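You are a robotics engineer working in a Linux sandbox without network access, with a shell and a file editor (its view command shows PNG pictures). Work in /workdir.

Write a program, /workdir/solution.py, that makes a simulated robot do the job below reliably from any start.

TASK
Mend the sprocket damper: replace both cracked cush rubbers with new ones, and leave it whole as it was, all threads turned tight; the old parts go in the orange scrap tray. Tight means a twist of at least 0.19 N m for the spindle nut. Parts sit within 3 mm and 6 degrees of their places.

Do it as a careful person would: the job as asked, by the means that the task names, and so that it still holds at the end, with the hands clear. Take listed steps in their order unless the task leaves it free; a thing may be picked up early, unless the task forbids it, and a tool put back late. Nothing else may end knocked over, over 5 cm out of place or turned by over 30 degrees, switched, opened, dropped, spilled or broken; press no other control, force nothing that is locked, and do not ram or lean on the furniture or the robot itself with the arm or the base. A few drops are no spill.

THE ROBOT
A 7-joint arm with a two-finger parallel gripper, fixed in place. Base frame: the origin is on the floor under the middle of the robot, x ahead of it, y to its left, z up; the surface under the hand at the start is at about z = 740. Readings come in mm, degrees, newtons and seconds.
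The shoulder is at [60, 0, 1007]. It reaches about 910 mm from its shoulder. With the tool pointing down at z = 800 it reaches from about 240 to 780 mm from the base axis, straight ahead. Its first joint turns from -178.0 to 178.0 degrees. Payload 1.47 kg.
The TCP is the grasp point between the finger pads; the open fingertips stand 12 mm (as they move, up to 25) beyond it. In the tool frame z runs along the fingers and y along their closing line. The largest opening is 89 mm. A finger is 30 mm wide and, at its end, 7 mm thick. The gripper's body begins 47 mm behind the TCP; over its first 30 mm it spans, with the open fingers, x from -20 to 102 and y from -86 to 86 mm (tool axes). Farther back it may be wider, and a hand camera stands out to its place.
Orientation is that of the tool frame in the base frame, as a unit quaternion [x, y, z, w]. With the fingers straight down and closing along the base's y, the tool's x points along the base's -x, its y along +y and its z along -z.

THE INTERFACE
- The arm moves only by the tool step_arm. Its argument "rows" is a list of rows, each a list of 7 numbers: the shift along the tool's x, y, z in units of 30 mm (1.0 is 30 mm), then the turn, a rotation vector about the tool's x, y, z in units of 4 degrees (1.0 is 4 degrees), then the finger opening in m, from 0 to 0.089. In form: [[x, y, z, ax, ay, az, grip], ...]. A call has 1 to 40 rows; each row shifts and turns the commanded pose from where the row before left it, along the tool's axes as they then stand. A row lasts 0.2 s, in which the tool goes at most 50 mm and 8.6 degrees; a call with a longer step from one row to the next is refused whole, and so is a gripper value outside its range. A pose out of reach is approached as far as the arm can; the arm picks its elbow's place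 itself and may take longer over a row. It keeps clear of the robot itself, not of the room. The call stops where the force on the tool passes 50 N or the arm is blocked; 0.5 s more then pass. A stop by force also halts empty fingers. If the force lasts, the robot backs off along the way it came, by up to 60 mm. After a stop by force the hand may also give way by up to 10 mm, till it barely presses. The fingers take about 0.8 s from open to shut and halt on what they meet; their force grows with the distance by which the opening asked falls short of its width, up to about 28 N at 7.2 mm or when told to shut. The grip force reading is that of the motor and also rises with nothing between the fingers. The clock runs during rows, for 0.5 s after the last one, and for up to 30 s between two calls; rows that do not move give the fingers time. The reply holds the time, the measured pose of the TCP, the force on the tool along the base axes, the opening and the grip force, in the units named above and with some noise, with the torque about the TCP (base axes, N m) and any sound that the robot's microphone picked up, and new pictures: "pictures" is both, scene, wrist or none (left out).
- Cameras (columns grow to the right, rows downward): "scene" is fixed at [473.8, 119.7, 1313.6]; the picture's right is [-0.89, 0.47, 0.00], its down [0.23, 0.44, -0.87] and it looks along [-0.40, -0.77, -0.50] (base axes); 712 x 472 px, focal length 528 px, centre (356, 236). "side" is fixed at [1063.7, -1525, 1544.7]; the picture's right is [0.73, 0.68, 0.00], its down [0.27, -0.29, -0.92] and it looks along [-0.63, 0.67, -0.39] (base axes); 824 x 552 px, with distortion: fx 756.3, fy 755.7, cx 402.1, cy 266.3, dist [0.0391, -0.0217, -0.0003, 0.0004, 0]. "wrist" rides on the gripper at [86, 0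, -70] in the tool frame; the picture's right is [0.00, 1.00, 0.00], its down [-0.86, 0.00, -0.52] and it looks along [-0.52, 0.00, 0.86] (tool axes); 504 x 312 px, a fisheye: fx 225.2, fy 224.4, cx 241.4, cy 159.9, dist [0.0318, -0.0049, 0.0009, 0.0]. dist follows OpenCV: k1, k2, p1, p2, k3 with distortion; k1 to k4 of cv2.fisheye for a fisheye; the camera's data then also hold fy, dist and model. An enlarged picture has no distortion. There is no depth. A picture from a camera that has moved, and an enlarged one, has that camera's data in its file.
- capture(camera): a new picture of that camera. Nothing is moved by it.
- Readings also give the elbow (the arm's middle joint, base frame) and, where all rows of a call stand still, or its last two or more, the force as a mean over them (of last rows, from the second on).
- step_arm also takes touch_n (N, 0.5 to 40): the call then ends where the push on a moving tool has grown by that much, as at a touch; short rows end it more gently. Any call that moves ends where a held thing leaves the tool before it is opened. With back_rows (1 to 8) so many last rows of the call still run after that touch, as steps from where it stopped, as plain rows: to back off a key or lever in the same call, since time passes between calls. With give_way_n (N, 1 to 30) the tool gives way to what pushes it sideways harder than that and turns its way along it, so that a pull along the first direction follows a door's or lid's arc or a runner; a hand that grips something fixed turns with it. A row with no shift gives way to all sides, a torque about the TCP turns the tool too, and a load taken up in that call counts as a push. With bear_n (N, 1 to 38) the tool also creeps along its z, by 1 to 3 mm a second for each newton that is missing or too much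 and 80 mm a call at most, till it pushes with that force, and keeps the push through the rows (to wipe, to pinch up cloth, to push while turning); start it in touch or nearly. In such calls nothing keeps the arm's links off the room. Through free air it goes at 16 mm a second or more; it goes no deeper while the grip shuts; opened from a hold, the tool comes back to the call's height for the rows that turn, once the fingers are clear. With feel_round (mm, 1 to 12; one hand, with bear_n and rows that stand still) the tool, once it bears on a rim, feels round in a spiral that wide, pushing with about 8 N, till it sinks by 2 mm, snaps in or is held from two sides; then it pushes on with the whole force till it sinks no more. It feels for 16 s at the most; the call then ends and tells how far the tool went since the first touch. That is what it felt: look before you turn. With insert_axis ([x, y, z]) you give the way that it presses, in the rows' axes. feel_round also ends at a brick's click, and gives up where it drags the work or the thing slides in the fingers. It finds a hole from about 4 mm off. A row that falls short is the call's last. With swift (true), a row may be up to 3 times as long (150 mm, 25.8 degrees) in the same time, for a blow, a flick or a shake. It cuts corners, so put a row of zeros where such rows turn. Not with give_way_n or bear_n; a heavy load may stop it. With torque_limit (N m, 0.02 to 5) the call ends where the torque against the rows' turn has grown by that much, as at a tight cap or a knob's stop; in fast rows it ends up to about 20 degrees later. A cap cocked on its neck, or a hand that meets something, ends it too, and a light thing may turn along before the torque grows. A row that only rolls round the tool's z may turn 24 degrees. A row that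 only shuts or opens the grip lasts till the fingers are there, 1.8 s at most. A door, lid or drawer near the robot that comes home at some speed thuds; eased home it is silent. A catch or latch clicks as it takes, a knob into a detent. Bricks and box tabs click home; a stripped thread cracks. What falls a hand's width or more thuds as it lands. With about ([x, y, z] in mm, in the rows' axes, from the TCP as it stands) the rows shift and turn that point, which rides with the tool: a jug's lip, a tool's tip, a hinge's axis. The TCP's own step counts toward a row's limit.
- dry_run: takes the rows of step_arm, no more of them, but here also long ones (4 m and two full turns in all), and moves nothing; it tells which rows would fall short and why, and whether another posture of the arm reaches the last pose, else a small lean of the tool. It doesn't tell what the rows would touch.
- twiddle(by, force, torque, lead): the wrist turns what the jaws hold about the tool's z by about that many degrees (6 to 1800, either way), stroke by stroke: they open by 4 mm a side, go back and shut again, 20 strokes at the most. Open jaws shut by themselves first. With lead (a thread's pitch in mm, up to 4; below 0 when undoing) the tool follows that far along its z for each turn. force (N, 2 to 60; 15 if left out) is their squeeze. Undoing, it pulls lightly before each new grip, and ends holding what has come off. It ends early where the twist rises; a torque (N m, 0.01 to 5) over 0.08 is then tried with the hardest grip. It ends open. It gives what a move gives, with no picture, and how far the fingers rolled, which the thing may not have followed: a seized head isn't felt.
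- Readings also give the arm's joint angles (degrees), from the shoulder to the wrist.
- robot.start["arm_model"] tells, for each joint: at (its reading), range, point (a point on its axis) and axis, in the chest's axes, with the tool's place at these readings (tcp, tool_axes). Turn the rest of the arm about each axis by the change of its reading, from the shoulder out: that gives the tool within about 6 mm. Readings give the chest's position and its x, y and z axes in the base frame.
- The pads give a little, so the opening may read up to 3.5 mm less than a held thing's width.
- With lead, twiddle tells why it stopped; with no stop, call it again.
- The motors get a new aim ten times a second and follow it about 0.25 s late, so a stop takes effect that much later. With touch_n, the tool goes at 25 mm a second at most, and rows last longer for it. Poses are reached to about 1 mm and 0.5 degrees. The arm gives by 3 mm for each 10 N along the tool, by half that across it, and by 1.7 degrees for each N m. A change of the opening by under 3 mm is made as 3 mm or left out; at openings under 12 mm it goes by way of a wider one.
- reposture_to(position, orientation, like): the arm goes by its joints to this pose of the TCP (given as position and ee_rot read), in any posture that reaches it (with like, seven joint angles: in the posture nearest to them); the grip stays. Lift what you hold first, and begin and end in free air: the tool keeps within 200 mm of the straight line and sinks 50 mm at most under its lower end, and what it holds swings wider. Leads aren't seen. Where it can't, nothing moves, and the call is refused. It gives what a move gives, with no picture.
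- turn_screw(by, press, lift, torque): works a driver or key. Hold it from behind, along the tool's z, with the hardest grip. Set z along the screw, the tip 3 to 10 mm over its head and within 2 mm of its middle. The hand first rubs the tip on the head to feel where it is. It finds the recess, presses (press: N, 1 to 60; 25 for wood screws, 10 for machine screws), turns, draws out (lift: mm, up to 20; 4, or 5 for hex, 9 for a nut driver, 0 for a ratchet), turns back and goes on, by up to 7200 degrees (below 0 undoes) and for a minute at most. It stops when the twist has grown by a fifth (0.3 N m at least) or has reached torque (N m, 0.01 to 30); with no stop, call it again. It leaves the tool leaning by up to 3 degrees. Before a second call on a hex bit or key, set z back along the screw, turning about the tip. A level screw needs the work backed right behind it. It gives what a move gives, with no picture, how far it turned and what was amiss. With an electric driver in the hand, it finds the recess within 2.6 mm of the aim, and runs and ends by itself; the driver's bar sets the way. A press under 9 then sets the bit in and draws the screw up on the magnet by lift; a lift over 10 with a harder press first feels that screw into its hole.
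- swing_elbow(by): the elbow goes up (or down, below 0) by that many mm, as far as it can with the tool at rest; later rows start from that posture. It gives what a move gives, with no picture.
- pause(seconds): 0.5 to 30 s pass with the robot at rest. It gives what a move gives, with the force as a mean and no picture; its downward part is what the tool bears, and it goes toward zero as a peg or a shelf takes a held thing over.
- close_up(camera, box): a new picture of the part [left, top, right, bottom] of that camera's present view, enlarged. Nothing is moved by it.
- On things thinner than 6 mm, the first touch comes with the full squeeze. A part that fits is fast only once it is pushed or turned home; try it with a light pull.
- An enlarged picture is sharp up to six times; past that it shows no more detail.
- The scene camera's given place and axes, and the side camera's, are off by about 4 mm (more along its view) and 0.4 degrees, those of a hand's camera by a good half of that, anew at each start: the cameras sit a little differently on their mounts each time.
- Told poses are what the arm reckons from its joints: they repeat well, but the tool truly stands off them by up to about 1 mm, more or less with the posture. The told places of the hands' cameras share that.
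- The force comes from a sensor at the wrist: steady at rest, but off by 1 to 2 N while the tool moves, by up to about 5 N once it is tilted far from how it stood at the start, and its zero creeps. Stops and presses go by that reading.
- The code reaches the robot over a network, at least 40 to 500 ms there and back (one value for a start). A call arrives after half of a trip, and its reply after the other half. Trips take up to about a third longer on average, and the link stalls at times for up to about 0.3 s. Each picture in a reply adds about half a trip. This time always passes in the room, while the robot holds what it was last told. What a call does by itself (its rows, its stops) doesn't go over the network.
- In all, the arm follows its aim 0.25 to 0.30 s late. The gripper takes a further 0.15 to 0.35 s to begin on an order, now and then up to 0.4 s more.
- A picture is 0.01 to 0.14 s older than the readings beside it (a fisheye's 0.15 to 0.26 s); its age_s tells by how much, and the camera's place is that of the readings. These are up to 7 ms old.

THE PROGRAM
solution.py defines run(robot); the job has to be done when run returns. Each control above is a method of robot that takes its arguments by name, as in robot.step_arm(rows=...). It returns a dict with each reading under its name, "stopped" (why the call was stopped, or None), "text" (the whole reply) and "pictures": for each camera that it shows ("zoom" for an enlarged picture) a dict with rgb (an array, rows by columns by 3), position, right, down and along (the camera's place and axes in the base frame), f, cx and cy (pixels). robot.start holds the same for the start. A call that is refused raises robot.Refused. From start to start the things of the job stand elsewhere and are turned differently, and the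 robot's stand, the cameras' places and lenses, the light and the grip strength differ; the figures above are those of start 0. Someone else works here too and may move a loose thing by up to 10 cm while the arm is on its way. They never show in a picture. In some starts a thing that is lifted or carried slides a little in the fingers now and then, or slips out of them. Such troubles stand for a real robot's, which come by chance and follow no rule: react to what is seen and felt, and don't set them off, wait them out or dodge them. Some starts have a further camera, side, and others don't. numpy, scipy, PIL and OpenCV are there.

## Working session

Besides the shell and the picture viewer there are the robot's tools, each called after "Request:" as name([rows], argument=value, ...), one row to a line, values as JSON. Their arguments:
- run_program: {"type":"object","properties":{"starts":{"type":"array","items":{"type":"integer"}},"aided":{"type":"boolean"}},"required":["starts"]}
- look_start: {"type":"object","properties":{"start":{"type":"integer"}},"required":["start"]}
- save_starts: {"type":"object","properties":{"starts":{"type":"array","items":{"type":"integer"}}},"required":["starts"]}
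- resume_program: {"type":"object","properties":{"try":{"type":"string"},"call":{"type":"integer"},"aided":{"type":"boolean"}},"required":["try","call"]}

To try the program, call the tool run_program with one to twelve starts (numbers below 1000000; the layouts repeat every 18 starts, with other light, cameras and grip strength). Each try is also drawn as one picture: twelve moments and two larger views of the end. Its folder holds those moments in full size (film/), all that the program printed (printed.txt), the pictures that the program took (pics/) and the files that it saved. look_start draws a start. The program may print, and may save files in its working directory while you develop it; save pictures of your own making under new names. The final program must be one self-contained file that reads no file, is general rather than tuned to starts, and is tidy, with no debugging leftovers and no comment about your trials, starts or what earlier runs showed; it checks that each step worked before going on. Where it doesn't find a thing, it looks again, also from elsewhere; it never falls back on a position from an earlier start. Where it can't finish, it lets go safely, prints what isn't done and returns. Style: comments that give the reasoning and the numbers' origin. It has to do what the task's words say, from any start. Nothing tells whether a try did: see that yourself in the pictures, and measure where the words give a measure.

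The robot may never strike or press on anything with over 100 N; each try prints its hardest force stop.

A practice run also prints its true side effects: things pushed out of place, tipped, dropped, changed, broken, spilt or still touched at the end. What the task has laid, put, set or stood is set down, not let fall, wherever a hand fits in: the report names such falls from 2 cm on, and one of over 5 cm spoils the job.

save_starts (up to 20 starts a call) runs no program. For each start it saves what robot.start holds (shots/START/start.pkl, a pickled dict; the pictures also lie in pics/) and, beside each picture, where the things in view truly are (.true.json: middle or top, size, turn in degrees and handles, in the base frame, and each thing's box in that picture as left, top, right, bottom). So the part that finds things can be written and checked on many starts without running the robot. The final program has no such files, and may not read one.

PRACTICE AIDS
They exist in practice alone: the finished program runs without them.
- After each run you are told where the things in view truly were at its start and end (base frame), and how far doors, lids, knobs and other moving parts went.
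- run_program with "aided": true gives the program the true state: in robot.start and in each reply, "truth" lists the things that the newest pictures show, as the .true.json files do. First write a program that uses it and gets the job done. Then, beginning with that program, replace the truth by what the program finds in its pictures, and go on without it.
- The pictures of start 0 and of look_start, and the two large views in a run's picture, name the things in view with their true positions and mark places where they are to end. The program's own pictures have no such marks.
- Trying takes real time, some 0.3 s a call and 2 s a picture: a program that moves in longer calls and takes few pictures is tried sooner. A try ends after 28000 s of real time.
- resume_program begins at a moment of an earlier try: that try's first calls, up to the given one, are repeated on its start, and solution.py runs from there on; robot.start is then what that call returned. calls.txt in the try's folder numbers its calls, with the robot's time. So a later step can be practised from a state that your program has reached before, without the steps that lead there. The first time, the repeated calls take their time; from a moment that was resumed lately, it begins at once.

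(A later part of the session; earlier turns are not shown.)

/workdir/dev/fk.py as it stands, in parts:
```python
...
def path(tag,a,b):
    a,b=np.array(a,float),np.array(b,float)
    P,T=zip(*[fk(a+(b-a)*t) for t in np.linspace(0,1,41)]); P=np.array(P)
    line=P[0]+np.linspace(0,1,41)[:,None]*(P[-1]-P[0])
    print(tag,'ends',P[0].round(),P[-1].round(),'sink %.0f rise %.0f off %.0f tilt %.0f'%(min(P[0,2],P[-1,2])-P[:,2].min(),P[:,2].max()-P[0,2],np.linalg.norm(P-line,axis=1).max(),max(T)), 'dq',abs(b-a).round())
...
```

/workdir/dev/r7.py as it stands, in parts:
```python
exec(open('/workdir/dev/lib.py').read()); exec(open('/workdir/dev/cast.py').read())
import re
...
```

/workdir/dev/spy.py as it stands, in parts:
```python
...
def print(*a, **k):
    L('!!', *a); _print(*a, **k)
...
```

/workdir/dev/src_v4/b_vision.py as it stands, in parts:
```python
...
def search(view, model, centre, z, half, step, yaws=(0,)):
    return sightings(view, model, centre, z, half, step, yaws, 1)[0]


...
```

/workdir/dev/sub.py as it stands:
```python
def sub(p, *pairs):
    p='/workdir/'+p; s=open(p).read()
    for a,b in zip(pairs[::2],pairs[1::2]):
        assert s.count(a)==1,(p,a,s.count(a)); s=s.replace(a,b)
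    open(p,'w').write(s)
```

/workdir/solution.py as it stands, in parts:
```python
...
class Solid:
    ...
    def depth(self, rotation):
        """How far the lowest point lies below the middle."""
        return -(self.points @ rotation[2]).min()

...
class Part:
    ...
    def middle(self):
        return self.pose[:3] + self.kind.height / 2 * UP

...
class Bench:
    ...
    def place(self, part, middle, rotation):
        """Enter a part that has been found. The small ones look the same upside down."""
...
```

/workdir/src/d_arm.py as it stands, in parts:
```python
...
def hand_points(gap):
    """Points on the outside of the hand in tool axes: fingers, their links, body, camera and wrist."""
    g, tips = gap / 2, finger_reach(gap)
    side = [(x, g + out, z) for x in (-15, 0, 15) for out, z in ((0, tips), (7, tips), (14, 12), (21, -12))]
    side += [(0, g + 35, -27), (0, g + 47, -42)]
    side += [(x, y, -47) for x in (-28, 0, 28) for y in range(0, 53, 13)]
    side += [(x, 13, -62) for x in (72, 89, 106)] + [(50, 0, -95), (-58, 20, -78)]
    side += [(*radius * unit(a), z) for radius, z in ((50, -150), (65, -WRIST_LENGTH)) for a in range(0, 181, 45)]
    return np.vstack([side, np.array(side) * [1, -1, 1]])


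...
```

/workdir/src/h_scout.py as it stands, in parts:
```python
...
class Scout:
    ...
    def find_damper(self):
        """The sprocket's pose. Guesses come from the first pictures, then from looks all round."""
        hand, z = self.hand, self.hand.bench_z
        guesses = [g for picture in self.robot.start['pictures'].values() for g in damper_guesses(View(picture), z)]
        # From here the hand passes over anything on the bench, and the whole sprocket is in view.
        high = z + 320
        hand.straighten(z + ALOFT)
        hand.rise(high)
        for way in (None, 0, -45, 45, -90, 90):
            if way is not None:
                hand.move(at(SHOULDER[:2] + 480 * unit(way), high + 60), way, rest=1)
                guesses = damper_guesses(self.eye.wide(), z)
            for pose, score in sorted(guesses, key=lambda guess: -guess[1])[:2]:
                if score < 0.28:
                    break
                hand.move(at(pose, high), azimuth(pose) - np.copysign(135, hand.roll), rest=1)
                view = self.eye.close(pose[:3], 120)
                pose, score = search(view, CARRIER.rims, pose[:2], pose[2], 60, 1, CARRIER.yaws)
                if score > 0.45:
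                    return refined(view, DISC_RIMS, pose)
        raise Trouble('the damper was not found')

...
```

```bash
cd /workdir && sed -n '66,76p;301,325p' runs/059_start141/log.txt | cut -c1-220; echo ......; sed -n '/DROP washer/,$p' runs/059_start179/log.txt | grep -v "gap 88\|GUESS\|^> find\|^> hunt\|^> pick" | cut -c1-215 | head -100
```

```text
> park nut #67 t327
  HEAD 245 room 28 [554.8 251.4 739.6]
      #68 t332 step 25  [559.5, 261.6, 956.4] F [0.3, -0.9, -1.7] gap 24.0 28.1 q1 +20 q7 140.2 ez 1167  
      #69 t335 step 9  [559.4, 261.0, 808.4] F [0.3, -1.0, -1.7] gap 24.0 27.6 q1 +21 q7 143.1 ez 1143  
      #70 t337 step 8 {'touch_n': 3} [559.2, 261.7, 772.2] F [0.3, -1.1, -1.6] gap 24.0 27.9 q1 +21 q7 144.2 ez 1129  
      #71 t339 step 10 {'touch_n': 2} [559.0, 261.9, 768.7] F [0.3, -1.9, -1.3] gap 24.0 27.7 q1 +21 q7 144.2 ez 1126 row 5: TOUCH now lies on the row's line, as far along as the 
      #72 t340 step 1  [559.0, 261.9, 768.6] F [0.4, -1.7, -1.6] gap 40.5 0.1 q1 +21 q7 144.2 ez 1126  
      #73 t342 step 4  [559.0, 261.6, 789.3] F [0.2, -1.2, -1.5] gap 40.5 0.1 q1 +21 q7 143.9 ez 1136  
      #74 t343 step 5  [554.6, 250.9, 841.8] F [-0.4, -0.7, -0.5] gap 40.5 0.1 q1 +21 q7 133.2 ez 1249  
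  SIGHT nut scores 0.99 0.11 [555.9 253.9 739.6 -25.5] ('true', [555.0, 253.0, 747.0], 0, 'err', array([0.9, 0.9]))
      #76 t347 step 12  [554.9, 251.7, 955.2] F [0.4, -0.6, -0.1] gap 40.5 0.1 q1 +21 q7 136.3 ez 1269  
> pick_up new rubber #263 t749
  HEAD 425 room 21 [666.8 245.9 739.6]
      #264 t752 step 10  [666.7, 246.9, 966.9] F [0.3, -1.7, 0.1] gap 41.6 0.0 q1 -13 q7 -36.0 ez 1191  
      #265 t754 step 7  [666.9, 245.6, 852.3] F [0.0, -1.4, -0.5] gap 41.6 0.0 q1 -14 q7 -34.9 ez 1179  
  SIGHT new rubber scores 0.91 0.09 [665.1 247.  739.6   0. ] ('true', [665.0, 247.0, 753.0], 0, 'err', array([0.1, 0. ]))
      #267 t756 step 5  [664.5, 246.9, 795.8] F [0.0, -1.5, -0.5] gap 41.6 0.1 q1 -14 q7 -33.5 ez 1164  
      #268 t758 step 6 {'touch_n': 4} [665.0, 247.3, 778.8] F [0.0, -1.5, -0.7] gap 41.6 0.0 q1 -14 q7 -33.2 ez 1157  
      #269 t760 step 1  [665.5, 247.5, 778.7] F [-0.1, -1.5, 0.5] gap 26.8 27.9 q1 -13 q7 -33.1 ez 1155  
  GRIP gap 26.8 offset [-0.5 -0.2 39.1] tilt [-0.  0.  0.]
      #270 t761 step 4  [664.8, 247.7, 799.3] F [-0.2, -1.5, -0.8] gap 26.8 28.2 q1 -15 q7 -32.6 ez 1162  
      #271 t765 step 17  [664.8, 247.4, 965.5] F [-0.1, -0.9, -0.1] gap 0.0 22.8 q1 -14 q7 -35.6 ez 1195 row 17: the held thing left the tool; the commanded pose is  heard: thud
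!! new rubber: it slipped out of the fingers
> find new rubber #271 t765
> hunt new rubber #271 t765
> find_tray #271 t765
      #272 t768 step 11  [443.8, 93.7, 966.1] F [-0.1, -1.6, 0.1] gap 0.0 22.7 q1 -19 q7 -4.7 ez 1303  heard: thud, thud, thud
      #273 t769 step 2  [444.6, 93.8, 966.4] F [-0.1, -1.3, -0.5] gap 0.0 22.5 q1 -19 q7 -3.9 ez 1303  
      #275 t774 step 17  [632.9, 272.1, 985.6] F [0.2, -1.8, -0.3] gap 88.9 0.0 q1 -18 q7 -108.6 ez 1213  
      #276 t775 step 2  [633.0, 271.9, 985.1] F [-0.1, -1.7, -0.2] gap 88.9 0.0 q1 -18 q7 -108.2 ez 1214  
      #278 t779 step 16  [698.7, 261.0, 984.2] F [-0.4, -1.3, 0.1] gap 88.9 0.0 q1 -4 q7 2.1 ez 1183  
      #279 t780 step 2  [698.7, 260.8, 984.3] F [-0.2, -1.4, -0.1] gap 88.9 0.1 q1 -4 q7 1.9 ez 1183  
      #281 t784 step 16  [659.0, 206.9, 985.0] F [0.0, -1.3, 0.1] gap 88.9 0.0 q1 +8 q7 113.3 ez 1222  
      #282 t785 step 2  [659.0, 207.3, 984.6] F [0.2, -1.7, -0.5] gap 88.9 0.1 q1 +8 q7 113.1 ez 1219  
  GUESS new rubber stand [664.3 247.1] 0.45 [653.7 146.3 846. ] t1 | 0.39 [605.6 151.2 822.4] t17 | 0.36 [617.  275.6 759.9] t29 | 0.35 [616.8 277.  757.3] t29 ('true', [656.0, 150.0, 819.0], 0)
      #284 t790 step 4  [650.3, 133.9, 964.5] F [0.4, -1.4, -0.4] gap 88.9 0.0 q1 +12 q7 114.2 ez 1243  
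......
  DROP washer far [400.8 711.7 745.2]
      #85 t344 step 1  [397.8, 703.4, 768.3] F [-0.1, 0.1, 0.2] gap 50.0 0.0 q1 -7 q7 7.0 ez 1074  
      #86 t346 step 5  [397.8, 703.4, 768.3] F [-0.2, 0.0, 0.1] gap 50.0 0.0 q1 -7 q7 7.0 ez 1074  
      #87 t355 step 11 {'touch_n': 10} [397.2, 703.9, 970.5] F [0.2, 0.3, 0.2] gap 50.0 0.1 q1 -8 q7 5.5 ez 1154  
!! washer: DROP
  FOUND washer score 0.86 loose [400.8 711.1 742. ] tilt 0 ('true', [401.0, 710.0, 742.0], 0, 'err', array([-0.2,  1.1,  0. ]))
  HEAD 425 room 3 [400.8 711.1 740.1]
> salvage washer #105 t385
> slide washer #105 t385
      #106 t387 step 4  [402.3, 713.2, 963.7] F [-0.1, 0.1, -0.1] gap 0.0 16.8 q1 -2 q7 130.1 ez 1148  
      #107 t395 step 35 {'touch_n': 5} [403.3, 714.2, 792.0] F [-0.1, 0.2, 0.6] gap 0.0 16.7 q1 -2 q7 127.3 ez 1072  
      #108 t397 step 2  [402.1, 714.0, 792.2] F [0.0, 0.3, 0.3] gap 0.0 17.6 q1 -2 q7 127.3 ez 1073  
      #109 t400 step 16 {'touch_n': 2} [402.5, 714.4, 771.6] F [-0.2, 0.4, 1.1] gap 0.0 17.1 q1 -2 q7 127.0 ez 1060 row 14: TOUCH now lies on the row's line, as far along as th 
      #110 t402 step 5 {'bear_n': 6} [396.9, 706.5, 771.6] F [1.2, 1.2, 6.6] gap 0.0 17.0 q1 -2 q7 125.7 ez 1082  
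  salvage WAY OUT [ -7.5 -13.    0. ]
      #111 t404 step 5  [394.9, 704.2, 789.2] F [-0.1, 0.4, 0.4] gap 0.0 17.7 q1 -2 q7 126.3 ez 1094  
      #112 t411 step 17 {'touch_n': 20} [394.8, 704.0, 950.4] F [0.0, 0.4, 0.5] gap 0.0 17.4 q1 -2 q7 130.2 ez 1147  
  FOUND washer score 0.91 loose [392.1 700.7 741.4] tilt 0 ('true', [392.0, 699.0, 742.0], 0, 'err', array([ 0.1,  1.7, -0.6]))
  HEAD 425 room -5 [392.1 700.7 740.1]
> salvage washer #131 t440
> slide washer #131 t440
      #132 t446 step 24  [389.9, 703.8, 964.7] F [-0.2, 0.3, 0.6] gap 0.0 19.6 q1 -16 q7 -52.5 ez 1146  
      #133 t453 step 35 {'touch_n': 5} [389.8, 703.9, 790.3] F [-0.1, 0.2, 0.8] gap 0.0 19.4 q1 -16 q7 -52.9 ez 1091  
      #134 t454 step 2  [389.8, 703.9, 790.7] F [-0.1, 0.0, 0.8] gap 0.0 19.5 q1 -16 q7 -52.9 ez 1091  
      #135 t455 step 2  [389.7, 703.7, 791.8] F [0.0, 0.2, 0.7] gap 0.0 19.3 q1 -17 q7 -53.8 ez 1089  
      #136 t459 step 16 {'touch_n': 2} [390.7, 703.9, 770.7] F [0.1, 0.2, 1.5] gap 0.0 19.5 q1 -16 q7 -53.4 ez 1076 row 14: TOUCH now lies on the row's line, as far along as th 
      #137 t467 step 37 {'bear_n': 6} [463.5, 622.5, 770.6] F [0.7, 0.6, 8.5] gap 0.0 19.2 q1 -22 q7 -61.7 ez 1112  
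  salvage WAY OUT [ 70.7 -84.3   0. ]
      #138 t469 step 6  [461.2, 621.0, 788.1] F [-0.3, 0.3, 0.4] gap 0.0 19.9 q1 -23 q7 -61.3 ez 1124  
      #139 t476 step 17 {'touch_n': 20} [461.1, 620.3, 949.8] F [-0.2, 0.4, 0.3] gap 0.0 20.0 q1 -24 q7 -60.9 ez 1177  
  FOUND washer score 0.96 loose [463.7 618.2 741.6] tilt 0 ('true', [463.0, 617.0, 742.0], 0, 'err', array([ 0.7,  1.2, -0.4]))
  HEAD 425 room 9 [463.7 618.2 740.1]
> salvage washer #158 t506
      #159 t510 step 15  [461.3, 613.6, 965.8] F [-0.2, 0.1, 0.8] gap 50.0 0.1 q1 -9 q7 1.5 ez 1174  
      #160 t518 step 35 {'touch_n': 5} [460.8, 612.2, 795.3] F [-0.3, 0.3, 0.8] gap 50.0 0.0 q1 -10 q7 4.7 ez 1136  
      #161 t519 step 2  [460.7, 611.9, 795.0] F [-0.3, 0.1, 0.7] gap 50.0 0.1 q1 -10 q7 4.7 ez 1135  
      #162 t520 step 2  [460.6, 613.4, 793.9] F [-0.6, 0.2, 0.6] gap 50.0 0.0 q1 -10 q7 4.7 ez 1134  
      #163 t524 step 18 {'touch_n': 2} [465.1, 619.7, 765.9] F [-0.3, -0.1, 0.9] gap 50.0 0.3 q1 -9 q7 4.5 ez 1110 row 18: TOUCH now lies on the row's line, as far along as th 
      #164 t526 step 1  [466.2, 620.4, 771.2] F [0.6, 0.3, 6.7] gap 0.0 18.0 q1 -9 q7 4.7 ez 1113  
!! washer: the fingers shut to 0.0 mm
      #165 t527 step 19 {'touch_n': 20} [464.3, 619.2, 782.1] F [-0.4, 0.2, 0.5] gap 0.0 17.3 q1 -10 q7 4.5 ez 1119 row 2: the held thing left the tool; the commanded pose is n 
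!! washer: stopped in row 2: the held thing left the tool; the commanded pose is now the measured one
      #166 t534 step 17 {'touch_n': 20} [464.3, 618.7, 950.7] F [-0.5, 0.2, 0.3] gap 0.0 17.3 q1 -9 q7 2.2 ez 1164  
  FOUND washer score 0.95 loose [473.8 611.8 741.5] tilt 0 ('true', [474.0, 611.0, 742.0], 0, 'err', array([-0.2,  0.8, -0.5]))
  HEAD 410 room 7 [473.8 611.8 740.1]
> salvage washer #185 t566
> slide washer #185 t566
      #186 t572 step 22  [473.9, 614.7, 965.6] F [-0.2, 0.4, 0.3] gap 0.0 19.9 q1 -20 q7 -34.2 ez 1179  
      #187 t580 step 35 {'touch_n': 5} [474.4, 613.8, 793.4] F [-0.3, 0.5, 0.4] gap 0.0 19.4 q1 -21 q7 -34.9 ez 1126  
      #188 t581 step 2  [474.3, 613.7, 793.5] F [-0.3, 0.4, 0.4] gap 0.0 19.9 q1 -21 q7 -34.8 ez 1126  
      #189 t582 step 2  [474.0, 614.1, 792.0] F [-0.1, 0.5, 0.8] gap 0.0 18.5 q1 -21 q7 -35.1 ez 1126  
      #190 t585 step 16 {'touch_n': 2} [473.3, 613.1, 769.2] F [-0.4, 0.5, 0.5] gap 0.0 19.6 q1 -21 q7 -35.4 ez 1116 row 13: the arm was blocked (forearm on something outside);  the forearm leant on something, up to
!! washer: stopped in row 13: the arm was blocked (forearm on something outside); the commanded pose is now the measured one
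      #191 t593 step 19 {'touch_n': 20} [472.9, 613.2, 951.1] F [-0.3, 0.4, 0.5] gap 0.0 19.6 q1 -22 q7 -33.6 ez 1179  stops so far: 1
  FOUND washer score 0.96 loose [474.  612.1 740.6] tilt 0 ('true', [474.0, 611.0, 742.0], 0, 'err', array([-0. ,  1.1, -1.4]))
  HEAD 410 room 7 [474.  612.1 740.1]
> salvage washer #210 t623
> slide washer #210 t623
      #211 t626 step 6  [474.5, 613.5, 965.0] F [-0.7, 0.2, 0.4] gap 0.0 19.7 q1 -13 q7 -68.6 ez 1162  stops so far: 1
      #212 t634 step 36 {'touch_n': 5} [475.7, 613.0, 788.5] F [-0.5, 0.4, 0.5] gap 0.0 19.7 q1 -12 q7 -67.1 ez 1087  stops so far: 1
      #213 t634 step 2  [475.5, 613.0, 788.6] F [-0.5, 0.4, 0.4] gap 0.0 19.4 q1 -12 q7 -67.1 ez 1087  stops so far: 1
      #214 t638 step 15 {'touch_n': 2} [476.0, 613.1, 768.4] F [-0.5, -0.1, 0.9] gap 0.0 19.6 q1 -12 q7 -67.0 ez 1078 row 12: TOUCH now lies on the row's line, as far along as th stops so far: 1
      #215 t640 step 7 {'bear_n': 6} [461.3, 624.0, 768.5] F [0.8, -1.0, 5.7] gap 0.0 19.7 q1 -11 q7 -66.1 ez 1074  stops so far: 1
  salvage WAY OUT [-17.3  10.    0. ]
      #216 t641 step 5  [459.0, 624.2, 786.8] F [-0.5, 0.3, 0.4] gap 0.0 19.9 q1 -12 q7 -66.0 ez 1084  stops so far: 1
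      #217 t649 step 17 {'touch_n': 20} [458.4, 625.5, 952.5] F [-0.7, 0.4, 0.1] gap 0.0 19.7 q1 -13 q7 -67.1 ez 1152  stops so far: 1
  FOUND washer score 0.95 loose [457.3 622.9 741.4] tilt 0 ('true', [457.0, 622.0, 742.0], 0, 'err', array([ 0.3,  0.9, -0.6]))
  HEAD 425 room 5 [457.3 622.9 740.1]
> salvage washer #236 t678
      #237 t682 step 14  [456.2, 617.6, 965.5] F [-0.5, 0.3, 0.5] gap 50.0 0.1 q1 -13 q7 -12.9 ez 1167  stops so far: 1
      #238 t690 step 35 {'touch_n': 5} [456.4, 616.0, 794.8] F [-0.6, 0.3, 0.5] gap 50.0 0.1 q1 -14 q7 -11.8 ez 1129  stops so far: 1
      #239 t691 step 2  [456.3, 616.0, 794.8] F [-0.6, 0.2, 0.4] gap 50.0 0.2 q1 -14 q7 -11.8 ez 1130  stops so far: 1
      #240 t692 step 2  [455.3, 617.8, 793.9] F [-0.6, 0.0, 0.2] gap 50.0 0.0 q1 -14 q7 -11.5 ez 1127  stops so far: 1
      #241 t693 step 2  [456.6, 617.5, 794.0] F [-0.6, 0.2, 0.3] gap 50.0 0.1 q1 -14 q7 -11.7 ez 1126  stops so far: 1
      #242 t697 step 18 {'touch_n': 2} [457.8, 625.1, 766.0] F [-0.8, 0.4, 0.8] gap 50.0 0.0 q1 -13 q7 -12.0 ez 1104 row 17: TOUCH now lies on the row's line, as far along as th stops so far: 1
      #243 t699 step 1  [459.0, 625.5, 771.0] F [-0.3, -0.8, 6.5] gap 0.0 18.4 q1 -13 q7 -11.8 ez 1106  stops so far: 1
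!! washer: the fingers shut to 0.0 mm
      #244 t700 step 19 {'touch_n': 20} [458.2, 624.9, 783.0] F [-0.7, 0.2, 0.3] gap 0.0 19.3 q1 -13 q7 -11.9 ez 1111 row 2: the held thing left the tool; the commanded pose is n stops so far: 1
!! washer: stopped in row 2: the held thing left the tool; the commanded pose is now the measured one
      #245 t708 step 17 {'touch_n': 20} [457.3, 624.6, 952.4] F [-0.7, 0.3, 0.5] gap 0.0 18.8 q1 -13 q7 -13.0 ez 1161  stops so far: 1
  FOUND washer score 0.96 loose [447.6 627.9 740.8] tilt 0 ('true', [447.0, 626.0, 742.0], 0, 'err', array([ 0.6,  1.9, -1.2]))
  HEAD 405 room -10 [447.6 627.9 740.1]
> salvage washer #264 t740
> slide washer #264 t740
      #265 t747 step 31  [449.2, 627.6, 965.2] F [-0.6, -0.1, 0.3] gap 0.0 16.3 q1 +2 q7 118.8 ez 1169  stops so far: 1
      #266 t755 step 36 {'touch_n': 5} [449.4, 628.6, 789.5] F [-0.5, -0.1, 0.5] gap 0.0 16.7 q1 +2 q7 119.3 ez 1098  stops so far: 1
      #267 t756 step 2  [449.2, 628.5, 789.4] F [-0.5, -0.1, 0.4] gap 0.0 16.7 q1 +2 q7 119.3 ez 1099  stops so far: 1
      #268 t759 step 16 {'touch_n': 2} [449.2, 628.7, 769.1] F [-0.5, -0.4, 0.9] gap 0.0 16.5 q1 +2 q7 118.8 ez 1088 row 13: TOUCH now lies on the row's line, as far along as th stops so far: 1
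      #269 t761 step 6 {'bear_n': 6} [461.5, 623.4, 769.1] F [-2.5, 0.5, 5.9] gap 0.0 17.2 q1 +1 q7 117.6 ez 1087  stops so far: 1
  salvage WAY OUT [13.  -7.5  0. ]
      #270 t763 step 5  [463.3, 621.7, 788.4] F [-0.7, -0.2, 0.2] gap 0.0 16.9 q1 +1 q7 117.3 ez 1091  stops so far: 1
      #271 t770 step 17 {'touch_n': 20} [462.8, 620.6, 951.8] F [-0.3, -0.2, 0.0] gap 0.0 16.0 q1 +2 q7 117.1 ez 1163  stops so far: 1
  FOUND washer score 0.95 loose [460.3 620.1 741.3] tilt 0 ('true', [460.0, 619.0, 742.0], 0, 'err', array([ 0.3,  1.1, -0.7]))
  HEAD 255 room 4 [460.3 620.1 740.1]
> salvage washer #290 t800
      #291 t804 step 18  [458.8, 614.8, 964.8] F [-0.5, 0.3, 0.4] gap 49.7 0.2 q1 -12 q7 -14.4 ez 1167  stops so far: 1
      #292 t812 step 35 {'touch_n': 5} [458.8, 613.7, 794.4] F [-0.5, -0.2, 0.3] gap 49.7 0.1 q1 -14 q7 -12.5 ez 1129  stops so far: 1
      #293 t813 step 2  [458.9, 613.6, 794.5] F [-0.5, -0.2, 0.2] gap 49.7 0.1 q1 -14 q7 -12.5 ez 1129  stops so far: 1
      #294 t814 step 2  [458.9, 613.7, 794.5] F [-0.2, 0.0, 0.3] gap 49.7 0.2 q1 -14 q7 -12.5 ez 1129  stops so far: 1
      #295 t815 step 2  [459.0, 614.6, 793.5] F [-0.5, -0.1, 0.3] gap 49.7 0.0 q1 -14 q7 -12.5 ez 1128  stops so far: 1
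```

```bash
cd /workdir && python - <<'E'
import glob,re,numpy as np
rows=[]
for f in sorted(glob.glob('runs/*/log.txt')):
    for l in open(f):
        m=re.search(r"FOUND (.*) score ([\d.]+) (\w+) \[(.*?)\] tilt (\d+) \('true', (\[.*?\]), (\d+), 'err', array\((\[.*?\])\)",l)
        if m:
            e=np.array(eval(m.group(8))); rows.append((e[2],np.hypot(*e[:2]),m.group(1),float(m.group(2)),m.group(3),f.split('/')[1]))
good=[r for r in rows if r[1]<5]; bad=[r for r in rows if r[1]>=5]
print(len(good),'z err', np.percentile([r[0] for r in good],[0,1,5,50,95,100]), 'scores', np.percentile([r[3] for r in good],[0,1,5,25,50]))
print(sorted(good)[:4]); print(sorted(good,key=lambda r:r[3])[:8]); print(*bad,sep='\n')
E
cat dev/hard.py | sed -n 1,6p; grep -n "def depth" -A6 src/b_vision.py
```

```text
218 z err [-2.9   -2.183 -1.515 -0.4    0.5    1.9  ] scores [0.47   0.59   0.6585 0.79   0.85  ]
[(np.float64(-2.9), np.float64(1.7029386365926402), 'new rubber', 0.7, 'loose', '059_start141'), (np.float64(-2.7), np.float64(1.7804493814764855), 'spacer', 0.71, 'loose', '059_start141'), (np.float64(-2.2), np.float64(1.0), 'washer', 0.97, 'loose', '059_start141'), (np.float64(-2.1), np.float64(1.6401219466856725), 'washer', 0.86, 'loose', '059_start141')]
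[(np.float64(0.3), np.float64(0.7810249675906654), 'washer', 0.47, 'hub', '027_start12'), (np.float64(-1.8), np.float64(0.8062257748298549), 'new rubber', 0.57, 'loose', '059_start141'), (np.float64(0.2), np.float64(0.565685424949238), 'spacer', 0.59, 'astray', '027_start12'), (np.float64(-1.7), np.float64(0.848528137423857), 'new rubber', 0.59, 'loose', '059_start141'), (np.float64(0.1), np.float64(1.16619037896906), 'cracked rubber', 0.6, 'astray', '045_start131'), (np.float64(-1.4), np.float64(1.4422205101855956), 'new rubber', 0.6, 'loose', '059_start141'), (np.float64(0.0), np.float64(1.063014581273465), 'carrier', 0.61, 'astray', '028_start3'), (np.float64(1.9), np.float64(0.1), 'spacer', 0.62, 'astray', '025_start2')]
(np.float64(-80.3), np.float64(107.35515823657474), 'new rubber', 0.46, 'astray', '059_start141')

# ---------------- dev: leave parts in hard places ----------------
PLAN = {'nut': ['behind', 'flip'], 'washer': ['far', 'wall'], 'spacer': ['corner']}
_rng = None; _left = {}; _flip = []
def _hard(j, part, how):
    h, b, rng = j.hand, j.bench, _rng
212:    def depth(self, rotation):
213-        """How far the lowest point lies below the middle."""
214-        return -(self.points @ rotation[2]).min()
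215-
216-    def contour(self, view, middle, rotation, shading=False):
217-        """The visible points, their tangents, and the direction across them in the picture. A rounded
218-        edge is sharp only where it is the outline, but elsewhere its shading runs the same way."""
```

```bash
cd /workdir && python - <<'E'
import sys; sys.path.insert(0,'/workdir/dev')
from sub import sub
sub('src/h_scout.py', """                if score > 0.45:
                    return bench.place(part, middle, rotation)
""", """                # Heights are seen to 3 mm, so a match that is sunk into the bench is some other, lower part.
                if score > 0.45 and middle[2] - kind.solid.depth(rotation) > bench.z - 6:
                    return bench.place(part, middle, rotation)
""")
E
grep -l "DROP" runs/*/printed.txt | while read f; do echo "$f $(grep -c DROP $f) $(tail -1 $f | cut -c1-50)"; done | tail -22
cat src/*.py dev/spy.py dev/hard.py > solution.py && python -m py_compile solution.py && echo ok
```

```text
runs/025_start2/printed.txt 4 Done: both rubbers are replaced, the nut is tight,
runs/026_start8/printed.txt 8 Not done: the nut could not be brought to its plac
runs/027_start12/printed.txt 5 Not done: the carrier was not found. the new rubbe
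runs/027_start3/printed.txt 3 Not done: the spacer was not found. the new rubber
runs/028_start12/printed.txt 2 Not done: the washer could not be brought to its p
runs/028_start3/printed.txt 5 Not done: there is no free place for the carrier. 
runs/029_start10/printed.txt 1 Not done: the nut could not be brought to its plac
runs/029_start12/printed.txt 5 Not done: the nut was not found. the nut is not fi
runs/029_start4/printed.txt 5 Not done: the cracked rubber could not be brought 
runs/034_start7/printed.txt 7 Done: both rubbers are replaced, the nut is tight,
runs/035_start12/printed.txt 3 Done: both rubbers are replaced, the nut is tight,
runs/035_start2/printed.txt 1 Not done: the nut could not be brought to its plac
runs/035_start7/printed.txt 4 Not done: the nut could not be brought to its plac
runs/043_start2/printed.txt 4 Done: both rubbers are replaced, the nut is tight,
runs/058_start141/printed.txt 1 Not done: the nut could not be brought to its plac
runs/058_start179/printed.txt 1 Not done: the nut was not found. the new rubber is
runs/059_start141/printed.txt 4 Not done: the new rubber could not be brought to i
runs/059_start179/printed.txt 2 Not done: the washer could not be brought to its p
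ok
```

Request:
run_program(starts=[129,135,127], aided=true)

```text
start 129: the program ran to its end; ended at 1059 s after 361 calls; force stops 0; side effects: none; picture: runs/060_start129/film.png
truly, at the start (base frame, mm): black cush rubber middle [408.0, -61.0, 753.0], turned -42.0 degrees; black cush rubber middle [535.0, -322.0, 819.0], turned 135.0 degrees; black cush rubber middle [492.0, -157.0, 753.0], turned -136.0 degrees; black cush rubber middle [452.0, -309.0, 819.0], turned 135.0 degrees; sprocket carrier middle [492.0, -329.0, 840.0], turned 135.0 degrees; wheel spacer middle [492.0, -329.0, 874.0], turned 135.0 degrees; spindle washer middle [492.0, -329.0, 884.0], turned 135.0 degrees; spindle nut middle [492.0, -329.0, 893.0], turned 135.0 degrees; cracked cush rubber middle [498.0, -285.0, 819.0], turned 135.0 degrees; w scrap top [350.0, -186.0, 744.0], turned 138.0 degrees; orange scrap tray middle [350.0, -186.0, 755.0], turned 138.0 degrees; sprocket damper leaflet middle [327.0, -454.0, 873.0], turned 137.0 degrees
truly, at the end (base frame, mm): black cush rubber middle [408.0, -61.0, 753.0], turned -42.0 degrees; black cush rubber middle [535.0, -322.0, 819.0], turned 135.0 degrees; black cush rubber middle [492.0, -157.0, 753.0], turned -136.0 degrees; black cush rubber middle [452.0, -309.0, 819.0], turned 135.0 degrees; sprocket carrier middle [492.0, -329.0, 840.0], turned 134.0 degrees; wheel spacer middle [492.0, -328.0, 874.0], turned 134.0 degrees; spindle washer middle [492.0, -328.0, 884.0], turned 134.0 degrees; spindle nut middle [388.0, -365.0, 747.0], turned -134.0 degrees; cracked cush rubber middle [498.0, -285.0, 819.0], turned 135.0 degrees; w scrap top [350.0, -186.0, 744.0], turned 138.0 degrees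; sprocket damper leaflet middle [315.0, -460.0, 873.0], turned 136.0 degrees; orange scrap tray middle [350.0, -186.0, 755.0], turned 138.0 degrees; engine leaflet middle [307.0, -754.0, 873.0], turned -45.0 degrees
nut: DROP
nut: something is in the way
nut: the fingers did not come down beside it
nut: something is in the way
nut: something is in the way
nut: something is in the way
nut: something is in the way
nut: something is in the way
nut: something is in the way
nut: something is in the way
nut: something is in the way
nut: something is in the way
nut: the fingers did not come down beside it
Not done: the nut could not be brought to its place. the new rubber is not fitted; the new rubber is not fitted; the carrier is not fitted; the spacer is not fitted; the washer is not fitted; the nut is not fitted

start 135: the program ran to its end; ended at 1602 s after 554 calls; force stops 0; side effects: none; picture: runs/060_start135/film.png
truly, at the start (base frame, mm): black cush rubber middle [324.0, 432.0, 753.0], turned -77.0 degrees; black cush rubber middle [44.0, 549.0, 819.0], turned 0.0 degrees; black cush rubber middle [158.0, 460.0, 753.0], turned -71.0 degrees; black cush rubber middle [112.0, 599.0, 819.0], turned 0.0 degrees; sprocket carrier middle [70.0, 585.0, 840.0], turned 0.0 degrees; wheel spacer middle [70.0, 585.0, 874.0], turned 0.0 degrees; spindle washer middle [70.0, 585.0, 884.0], turned 0.0 degrees; spindle nut middle [70.0, 585.0, 893.0], turned 0.0 degrees; cracked cush rubber middle [28.0, 599.0, 819.0], turned 0.0 degrees; cracked cush rubber middle [96.0, 549.0, 819.0], turned 0.0 degrees; w scrap top [280.0, 559.0, 744.0], turned -131.0 degrees; orange scrap tray middle [280.0, 559.0, 755.0], turned -131.0 degrees
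truly, at the end (base frame, mm): black cush rubber middle [96.0, 550.0, 819.0], turned -57.0 degrees; black cush rubber middle [44.0, 549.0, 819.0], turned 0.0 degrees; black cush rubber middle [28.0, 599.0, 819.0], turned -22.0 degrees; black cush rubber middle [112.0, 599.0, 819.0], turned 0.0 degrees; sprocket carrier middle [69.0, 585.0, 840.0], turned 0.0 degrees; wheel spacer middle [69.0, 585.0, 874.0], turned -164.0 degrees; spindle washer middle [70.0, 585.0, 884.0], turned 71.0 degrees; spindle nut middle [70.0, 585.0, 893.0], turned 124.0 degrees; cracked cush rubber middle [263.0, 541.0, 757.0], turned -142.0 degrees; cracked cush rubber middle [312.0, 568.0, 757.0], turned 82.0 degrees; w scrap top [281.0, 559.0, 744.0], turned -131.0 degrees; orange scrap tray middle [281.0, 559.0, 755.0], turned -131.0 degrees; sprocket damper leaflet middle [71.0, 803.0, 873.0], turned 0.0 degrees
nut: DROP
washer: DROP
spacer: DROP
carrier: the fingers shut to 0.0 mm
washer: DROP
nut: DROP
Done: both rubbers are replaced, the nut is tight, and the old rubbers are in the tray.

start 127: the program ran to its end; ended at 1945 s after 696 calls; force stops 0; side effects: none; picture: runs/060_start127/film.png
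truly, at the start (base frame, mm): black cush rubber middle [274.0, -343.0, 753.0], turned 85.0 degrees; black cush rubber middle [506.0, -400.0, 819.0], turned 180.0 degrees; black cush rubber middle [462.0, -289.0, 753.0], turned 10.0 degrees; sprocket carrier middle [480.0, -435.0, 840.0], turned 180.0 degrees; wheel spacer middle [480.0, -435.0, 874.0], turned 180.0 degrees; spindle washer middle [480.0, -435.0, 884.0], turned 180.0 degrees; spindle nut middle [480.0, -435.0, 893.0], turned 180.0 degrees; cracked cush rubber middle [522.0, -449.0, 819.0], turned 180.0 degrees; cracked cush rubber middle [454.0, -399.0, 819.0], turned 180.0 degrees; w scrap top [260.0, -463.0, 744.0], turned -179.0 degrees
truly, at the end (base frame, mm): black cush rubber middle [454.0, -400.0, 819.0], turned 64.0 degrees; black cush rubber middle [506.0, -400.0, 819.0], turned 180.0 degrees; black cush rubber middle [522.0, -449.0, 819.0], turned -38.0 degrees; sprocket carrier middle [480.0, -435.0, 840.0], turned -180.0 degrees; wheel spacer middle [480.0, -435.0, 874.0], turned 63.0 degrees; spindle washer middle [480.0, -435.0, 884.0], turned 103.0 degrees; spindle nut middle [480.0, -435.0, 893.0], turned 73.0 degrees; cracked cush rubber middle [243.0, -443.0, 757.0], turned 104.0 degrees; cracked cush rubber middle [295.0, -455.0, 757.0], turned 86.0 degrees; w scrap top [271.0, -456.0, 744.0], turned -172.0 degrees; orange scrap tray middle [271.0, -456.0, 755.0], turned -172.0 degrees; sprocket damper leaflet middle [429.0, -652.0, 873.0], turned 180.0 degrees
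nut: DROP
nut: something is in the way
nut: something is in the way
washer: the arm fell short of its aim
spacer: DROP
washer: DROP
nut: DROP
Done: both rubbers are replaced, the nut is tight, and the old rubbers are in the tray.
```

```bash
cd /workdir && cp dev/final_056.py solution.py; sed -n '/DROP nut/,$p' runs/060_start129/log.txt | grep -v "gap 88\|GUESS\|^> find\|^> hunt\|^> pick\|'touch_n': 20" | cut -c1-205 | head -60; echo; sed -n '/DROP nut/,$p' runs/060_start127/log.txt | grep -v "gap 88\|GUESS\|^> find\|^> hunt\|^> pick\|'touch_n': 20" | cut -c1-205 | head -40
```

```text
  DROP nut behind [ 415.1 -392.6  782.7]
      #35 t256 step 1  [415.4, -393.3, 810.1] F [0.2, 0.2, -0.3] gap 40.5 0.1 q1 +10 q7 -72.6 ez 1255  
      #36 t258 step 5  [415.4, -393.2, 810.1] F [0.2, 0.1, -0.3] gap 40.5 0.2 q1 +10 q7 -72.6 ez 1255  
      #37 t265 step 8 {'touch_n': 10} [415.1, -393.1, 970.5] F [0.2, 0.2, -0.2] gap 40.5 0.1 q1 +11 q7 -70.1 ez 1284  
!! nut: DROP
  FOUND nut score 0.80 astray [ 414.4 -389.7  752.6] tilt 35 ('true', [415.0, -389.0, 754.0], 34, 'err', array([-0.6, -0.7, -1.4]))
> salvage nut #55 t299
> slide nut #55 t299
      #56 t304 step 15  [405.4, -386.1, 965.3] F [0.7, 0.1, 0.2] gap 0.0 20.8 q1 +12 q7 -29.7 ez 1264  
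      #57 t311 step 31 {'touch_n': 5} [406.1, -386.0, 810.1] F [0.5, 0.1, 0.4] gap 0.0 21.0 q1 +12 q7 -35.2 ez 1231  
      #58 t312 step 2  [406.2, -386.1, 810.5] F [0.5, 0.1, 0.5] gap 0.0 20.7 q1 +12 q7 -35.2 ez 1231  
      #59 t313 step 2  [405.0, -386.0, 811.3] F [0.5, -0.1, 0.4] gap 0.0 20.6 q1 +12 q7 -35.2 ez 1233  
      #60 t314 step 2  [405.1, -386.0, 812.4] F [0.7, 0.0, 0.4] gap 0.0 20.7 q1 +12 q7 -35.2 ez 1233  
      #61 t316 step 16 {'touch_n': 2} [405.8, -386.2, 807.2] F [0.4, 0.1, 0.4] gap 0.0 20.2 q1 +12 q7 -35.3 ez 1231 row 5: TOUCH now lies on the row's line, as far along as the 
!! nut: something is in the way
  FOUND nut score 0.71 astray [ 417.2 -392.2  749.7] tilt 18 ('true', [418.0, -392.0, 751.0], 18, 'err', array([-0.8, -0.2, -1.3]))
> salvage nut #80 t359
> slide nut #80 t359
      #81 t363 step 6  [417.5, -390.1, 964.2] F [1.1, 0.2, 0.8] gap 0.0 20.6 q1 -1 q7 -147.4 ez 1240  
      #82 t370 step 32 {'touch_n': 5} [417.6, -390.5, 807.1] F [0.9, 0.0, 0.7] gap 0.0 20.7 q1 -1 q7 -152.4 ez 1209  
      #83 t371 step 2  [417.5, -390.6, 807.0] F [1.0, 0.0, 0.7] gap 0.0 20.6 q1 -1 q7 -152.4 ez 1209  
      #84 t373 step 15 {'touch_n': 2} [416.9, -390.8, 794.8] F [0.5, 0.4, 0.9] gap 0.0 20.8 q1 -1 q7 -152.8 ez 1205 row 8: TOUCH now lies on the row's line, as far along as the 
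      #85 t378 step 19 {'bear_n': 6} [375.0, -351.6, 788.5] F [1.5, 0.6, 0.7] gap 0.0 21.4 q1 -1 q7 -155.4 ez 1237  
  salvage WAY OUT [-42.1  35.4   0. ]
      #86 t380 step 5  [375.6, -352.3, 809.0] F [0.9, 0.2, 0.4] gap 0.0 21.0 q1 -1 q7 -154.6 ez 1243  
  FOUND nut score 0.81 loose [ 416.8 -392.8  746.3] tilt 0 ('true', [418.0, -392.0, 747.0], 0, 'err', array([-1.2, -0.8, -0.7]))
  HEAD 196 room -15 [ 416.8 -392.8  740. ]
> salvage nut #105 t420
      #106 t424 step 9  [411.1, -394.2, 964.8] F [0.5, 0.3, -0.7] gap 40.0 0.0 q1 -7 q7 -77.2 ez 1291  
      #107 t431 step 34 {'touch_n': 5} [409.7, -394.0, 798.8] F [0.7, 0.3, -0.5] gap 40.0 0.1 q1 -10 q7 -85.0 ez 1259  
      #108 t432 step 2  [409.6, -394.2, 799.1] F [0.6, 0.4, -0.5] gap 40.0 0.0 q1 -10 q7 -85.0 ez 1259  
      #109 t434 step 2  [411.3, -394.5, 800.4] F [0.6, 0.2, -0.5] gap 40.0 0.0 q1 -10 q7 -84.7 ez 1258  
      #110 t436 step 18 {'touch_n': 2} [416.8, -393.2, 782.1] F [0.4, 0.5, 0.1] gap 40.0 0.0 q1 -10 q7 -85.0 ez 1251 row 11: TOUCH now lies on the row's line, as far along as th 
!! nut: the fingers did not come down beside it
  FOUND nut score 0.80 loose [ 416.8 -392.8  746.2] tilt 0 ('true', [418.0, -392.0, 747.0], 0, 'err', array([-1.2, -0.8, -0.8]))
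  HEAD 196 room -15 [ 416.8 -392.8  740. ]
> salvage nut #129 t478
> slide nut #129 t478
      #130 t486 step 30  [407.2, -396.8, 965.0] F [-0.2, 0.2, -1.3] gap 0.0 22.0 q1 +12 q7 113.4 ez 1296  
      #131 t494 step 33 {'touch_n': 5} [408.0, -396.5, 800.6] F [-0.1, 0.0, -1.4] gap 0.0 22.0 q1 +8 q7 122.2 ez 1265  
      #132 t495 step 2  [408.1, -396.3, 800.9] F [-0.1, 0.1, -1.3] gap 0.0 22.0 q1 +8 q7 122.2 ez 1265  
      #133 t496 step 15 {'touch_n': 2} [408.1, -396.5, 793.9] F [0.2, 0.6, -1.1] gap 0.0 22.6 q1 +9 q7 122.8 ez 1263 row 5: TOUCH now lies on the row's line, as far along as the 
!! nut: something is in the way
  FOUND nut score 0.81 loose [ 416.7 -392.8  746.5] tilt 0 ('true', [418.0, -392.0, 747.0], 0, 'err', array([-1.3, -0.8, -0.5]))
  HEAD 196 room -15 [ 416.7 -392.8  740. ]
> salvage nut #152 t538
> slide nut #152 t538
      #153 t545 step 25  [423.0, -389.4, 965.7] F [0.6, 0.3, -0.1] gap 0.0 21.2 q1 -14 q7 -73.9 ez 1280  
      #154 t552 step 33 {'touch_n': 5} [422.8, -389.7, 826.1] F [0.1, 0.0, 0.5] gap 0.0 20.5 q1 -15 q7 -78.2 ez 1254 row 30: TOUCH now lies on the row's line, as far along as th 
!! nut: something is in the way
  FOUND nut score 0.80 loose [ 416.6 -392.9  746.4] tilt 0 ('true', [418.0, -392.0, 747.0], 0, 'err', array([-1.4, -0.9, -0.6]))
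  HEAD 196 room -15 [ 416.6 -392.9  740. ]
> salvage nut #173 t593
> slide nut #173 t593
      #174 t597 step 9  [425.3, -392.8, 964.9] F [0.9, 0.1, 0.0] gap 0.0 22.5 q1 -13 q7 -82.4 ez 1235  
      #175 t604 step 33 {'touch_n': 5} [424.7, -391.7, 827.3] F [0.3, 0.4, 1.4] gap 0.0 22.5 q1 -12 q7 -86.3 ez 1212 row 30: TOUCH now lies on the row's line, as far along as th 
!! nut: something is in the way
  FOUND nut score 0.81 loose [ 416.5 -392.7  746.5] tilt 1 ('true', [418.0, -392.0, 747.0], 0, 'err', array([-1.5, -0.7, -0.5]))
  HEAD 16 room -16 [ 416.5 -392.7  740. ]
> salvage nut #194 t644

  DROP nut behind [ 479.4 -535.3  791.1]
      #36 t259 step 1  [478.9, -535.1, 818.6] F [0.0, 0.3, 0.3] gap 40.5 0.1 q1 +13 q7 28.7 ez 1142  
      #37 t260 step 5  [478.9, -535.1, 818.6] F [0.0, 0.4, 0.3] gap 40.5 0.0 q1 +13 q7 28.7 ez 1142  
      #38 t267 step 8 {'touch_n': 10} [480.1, -536.2, 969.6] F [0.1, 0.3, 0.5] gap 40.5 0.1 q1 +10 q7 31.4 ez 1160  
!! nut: DROP
  FOUND nut score 0.80 astray [ 451.1 -541.2  751. ] tilt 90 ('true', [452.0, -541.0, 752.0], 90, 'err', array([-0.9, -0.2, -1. ]))
> salvage nut #56 t304
> slide nut #56 t304
      #57 t313 step 33  [454.1, -540.7, 964.8] F [-0.1, -0.1, 0.4] gap 0.0 21.3 q1 -12 q7 -121.6 ez 1160  
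      #58 t320 step 31 {'touch_n': 5} [454.2, -540.8, 812.0] F [0.0, -0.2, 0.2] gap 0.0 21.7 q1 -12 q7 -127.2 ez 1123  
      #59 t321 step 2  [454.3, -541.0, 812.5] F [-0.2, 0.1, 0.3] gap 0.0 21.4 q1 -12 q7 -127.2 ez 1123  
      #60 t322 step 2  [454.3, -539.9, 810.6] F [-0.1, 0.1, 0.0] gap 0.0 21.8 q1 -12 q7 -126.7 ez 1123  
      #61 t324 step 15 {'touch_n': 2} [454.5, -539.7, 802.6] F [-0.4, 0.2, 0.4] gap 0.0 21.8 q1 -12 q7 -127.0 ez 1120 row 6: TOUCH now lies on the row's line, as far along as the 
!! nut: something is in the way
  FOUND nut score 0.78 astray [ 451.2 -541.3  750.6] tilt 90 ('true', [452.0, -541.0, 752.0], 90, 'err', array([-0.8, -0.3, -1.4]))
> salvage nut #80 t365
> slide nut #80 t365
      #81 t368 step 6  [451.8, -533.1, 964.0] F [-0.1, 0.1, -0.3] gap 0.0 22.5 q1 -12 q7 -146.6 ez 1167  
      #82 t375 step 31 {'touch_n': 5} [450.1, -534.4, 808.2] F [0.1, 0.1, 0.0] gap 0.0 23.2 q1 -13 q7 -150.7 ez 1145  
      #83 t376 step 2  [450.2, -534.5, 808.7] F [0.1, 0.1, 0.0] gap 0.0 22.6 q1 -13 q7 -150.7 ez 1146  
      #84 t378 step 2  [450.9, -533.9, 809.7] F [0.2, 0.1, 0.3] gap 0.0 23.0 q1 -13 q7 -150.6 ez 1147  
      #85 t381 step 16 {'touch_n': 2} [450.8, -533.9, 790.8] F [-0.1, 0.3, 0.7] gap 0.0 23.5 q1 -13 q7 -151.0 ez 1140 row 12: TOUCH now lies on the row's line, as far along as th 
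      #86 t388 step 34 {'bear_n': 6} [360.1, -510.5, 766.9] F [3.9, -0.2, 6.5] gap 0.0 22.6 q1 -16 q7 -160.0 ez 1188  
  salvage WAY OUT [-98.5  17.4   0. ]
      #87 t390 step 5  [357.2, -508.7, 786.4] F [-0.3, 0.1, -0.1] gap 0.0 22.7 q1 -16 q7 -159.3 ez 1198  
  FOUND nut score 0.72 astray [ 440.1 -533.5  750.8] tilt 89 ('true', [441.0, -534.0, 752.0], 90, 'err', array([-0.9,  0.5, -1.2]))
> salvage nut #106 t431
> slide nut #106 t431
      #107 t438 step 23  [436.0, -542.9, 964.0] F [0.7, 0.5, -0.1] gap 0.0 20.4 q1 +13 q7 47.5 ez 1220  
      #108 t445 step 32 {'touch_n': 5} [436.5, -541.1, 809.0] F [0.6, 0.4, 0.3] gap 0.0 20.3 q1 +13 q7 46.9 ez 1186  
      #109 t446 step 2  [436.5, -540.9, 808.7] F [0.5, 0.5, 0.1] gap 0.0 19.9 q1 +13 q7 46.9 ez 1186  
      #110 t447 step 2  [436.7, -542.3, 808.6] F [0.4, 0.5, 0.1] gap 0.0 20.3 q1 +13 q7 46.4 ez 1184  
      #111 t449 step 16 {'touch_n': 2} [437.0, -543.0, 801.2] F [0.6, 1.0, 0.7] gap 0.0 20.4 q1 +13 q7 46.4 ez 1182 row 7: TOUCH now lies on the row's line, as far along as the 
!! nut: something is in the way
  FOUND nut score 0.71 astray [ 440.4 -533.5  751.3] tilt 89 ('true', [441.0, -534.0, 752.0], 90, 'err', array([-0.6,  0.5, -0.7]))
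> salvage nut #130 t491
> slide nut #130 t491
      #131 t498 step 26  [447.1, -531.1, 964.5] F [-0.4, 0.2, 0.1] gap 0.0 22.2 q1 -9 q7 -74.0 ez 1176  
      #132 t505 step 31 {'touch_n': 5} [447.1, -530.3, 808.7] F [0.0, -0.1, 0.1] gap 0.0 22.7 q1 -9 q7 -78.7 ez 1153  
      #133 t507 step 2  [447.1, -530.5, 809.2] F [0.0, 0.0, 0.2] gap 0.0 22.7 q1 -9 q7 -78.7 ez 1153  
```

View /workdir/runs/060_start129/film.png

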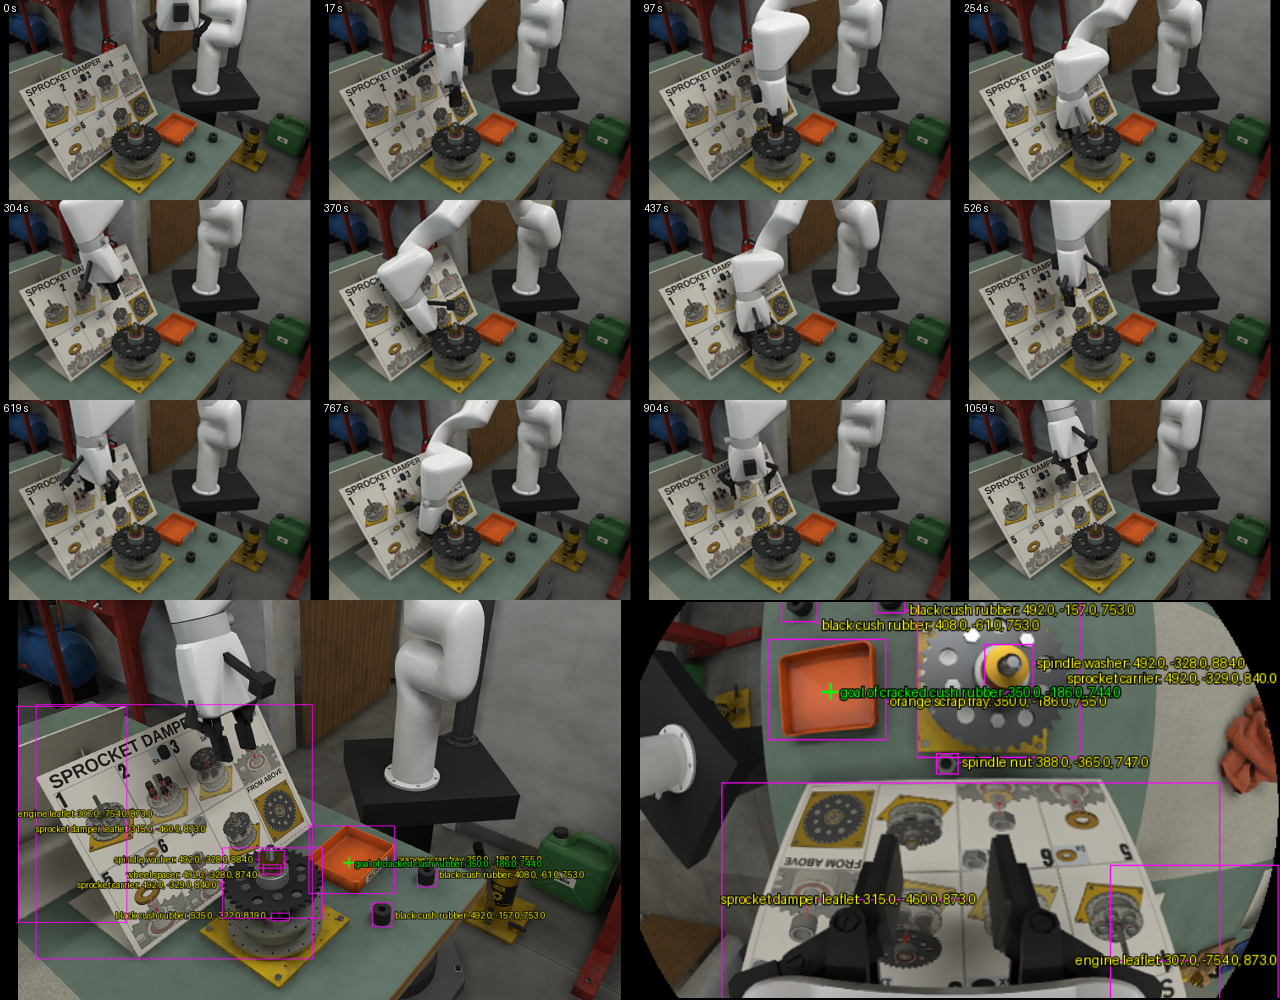

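```bash
cd /workdir && python - <<'E'
import sys; sys.path.insert(0,'/workdir/dev')
from sub import sub
sub('src/d_arm.py', "    side += [(x, y, -47) for x in (-28, 0, 28) for y in range(0, 53, 13)]\n",
    "    side += list(product((-28, 0, 28), range(0, 53, 13), (-47, -70, -95)))\n")
E
cat src/*.py dev/spy.py dev/hard.py > solution.py && python -m py_compile solution.py && echo ok
```

```text
ok
```

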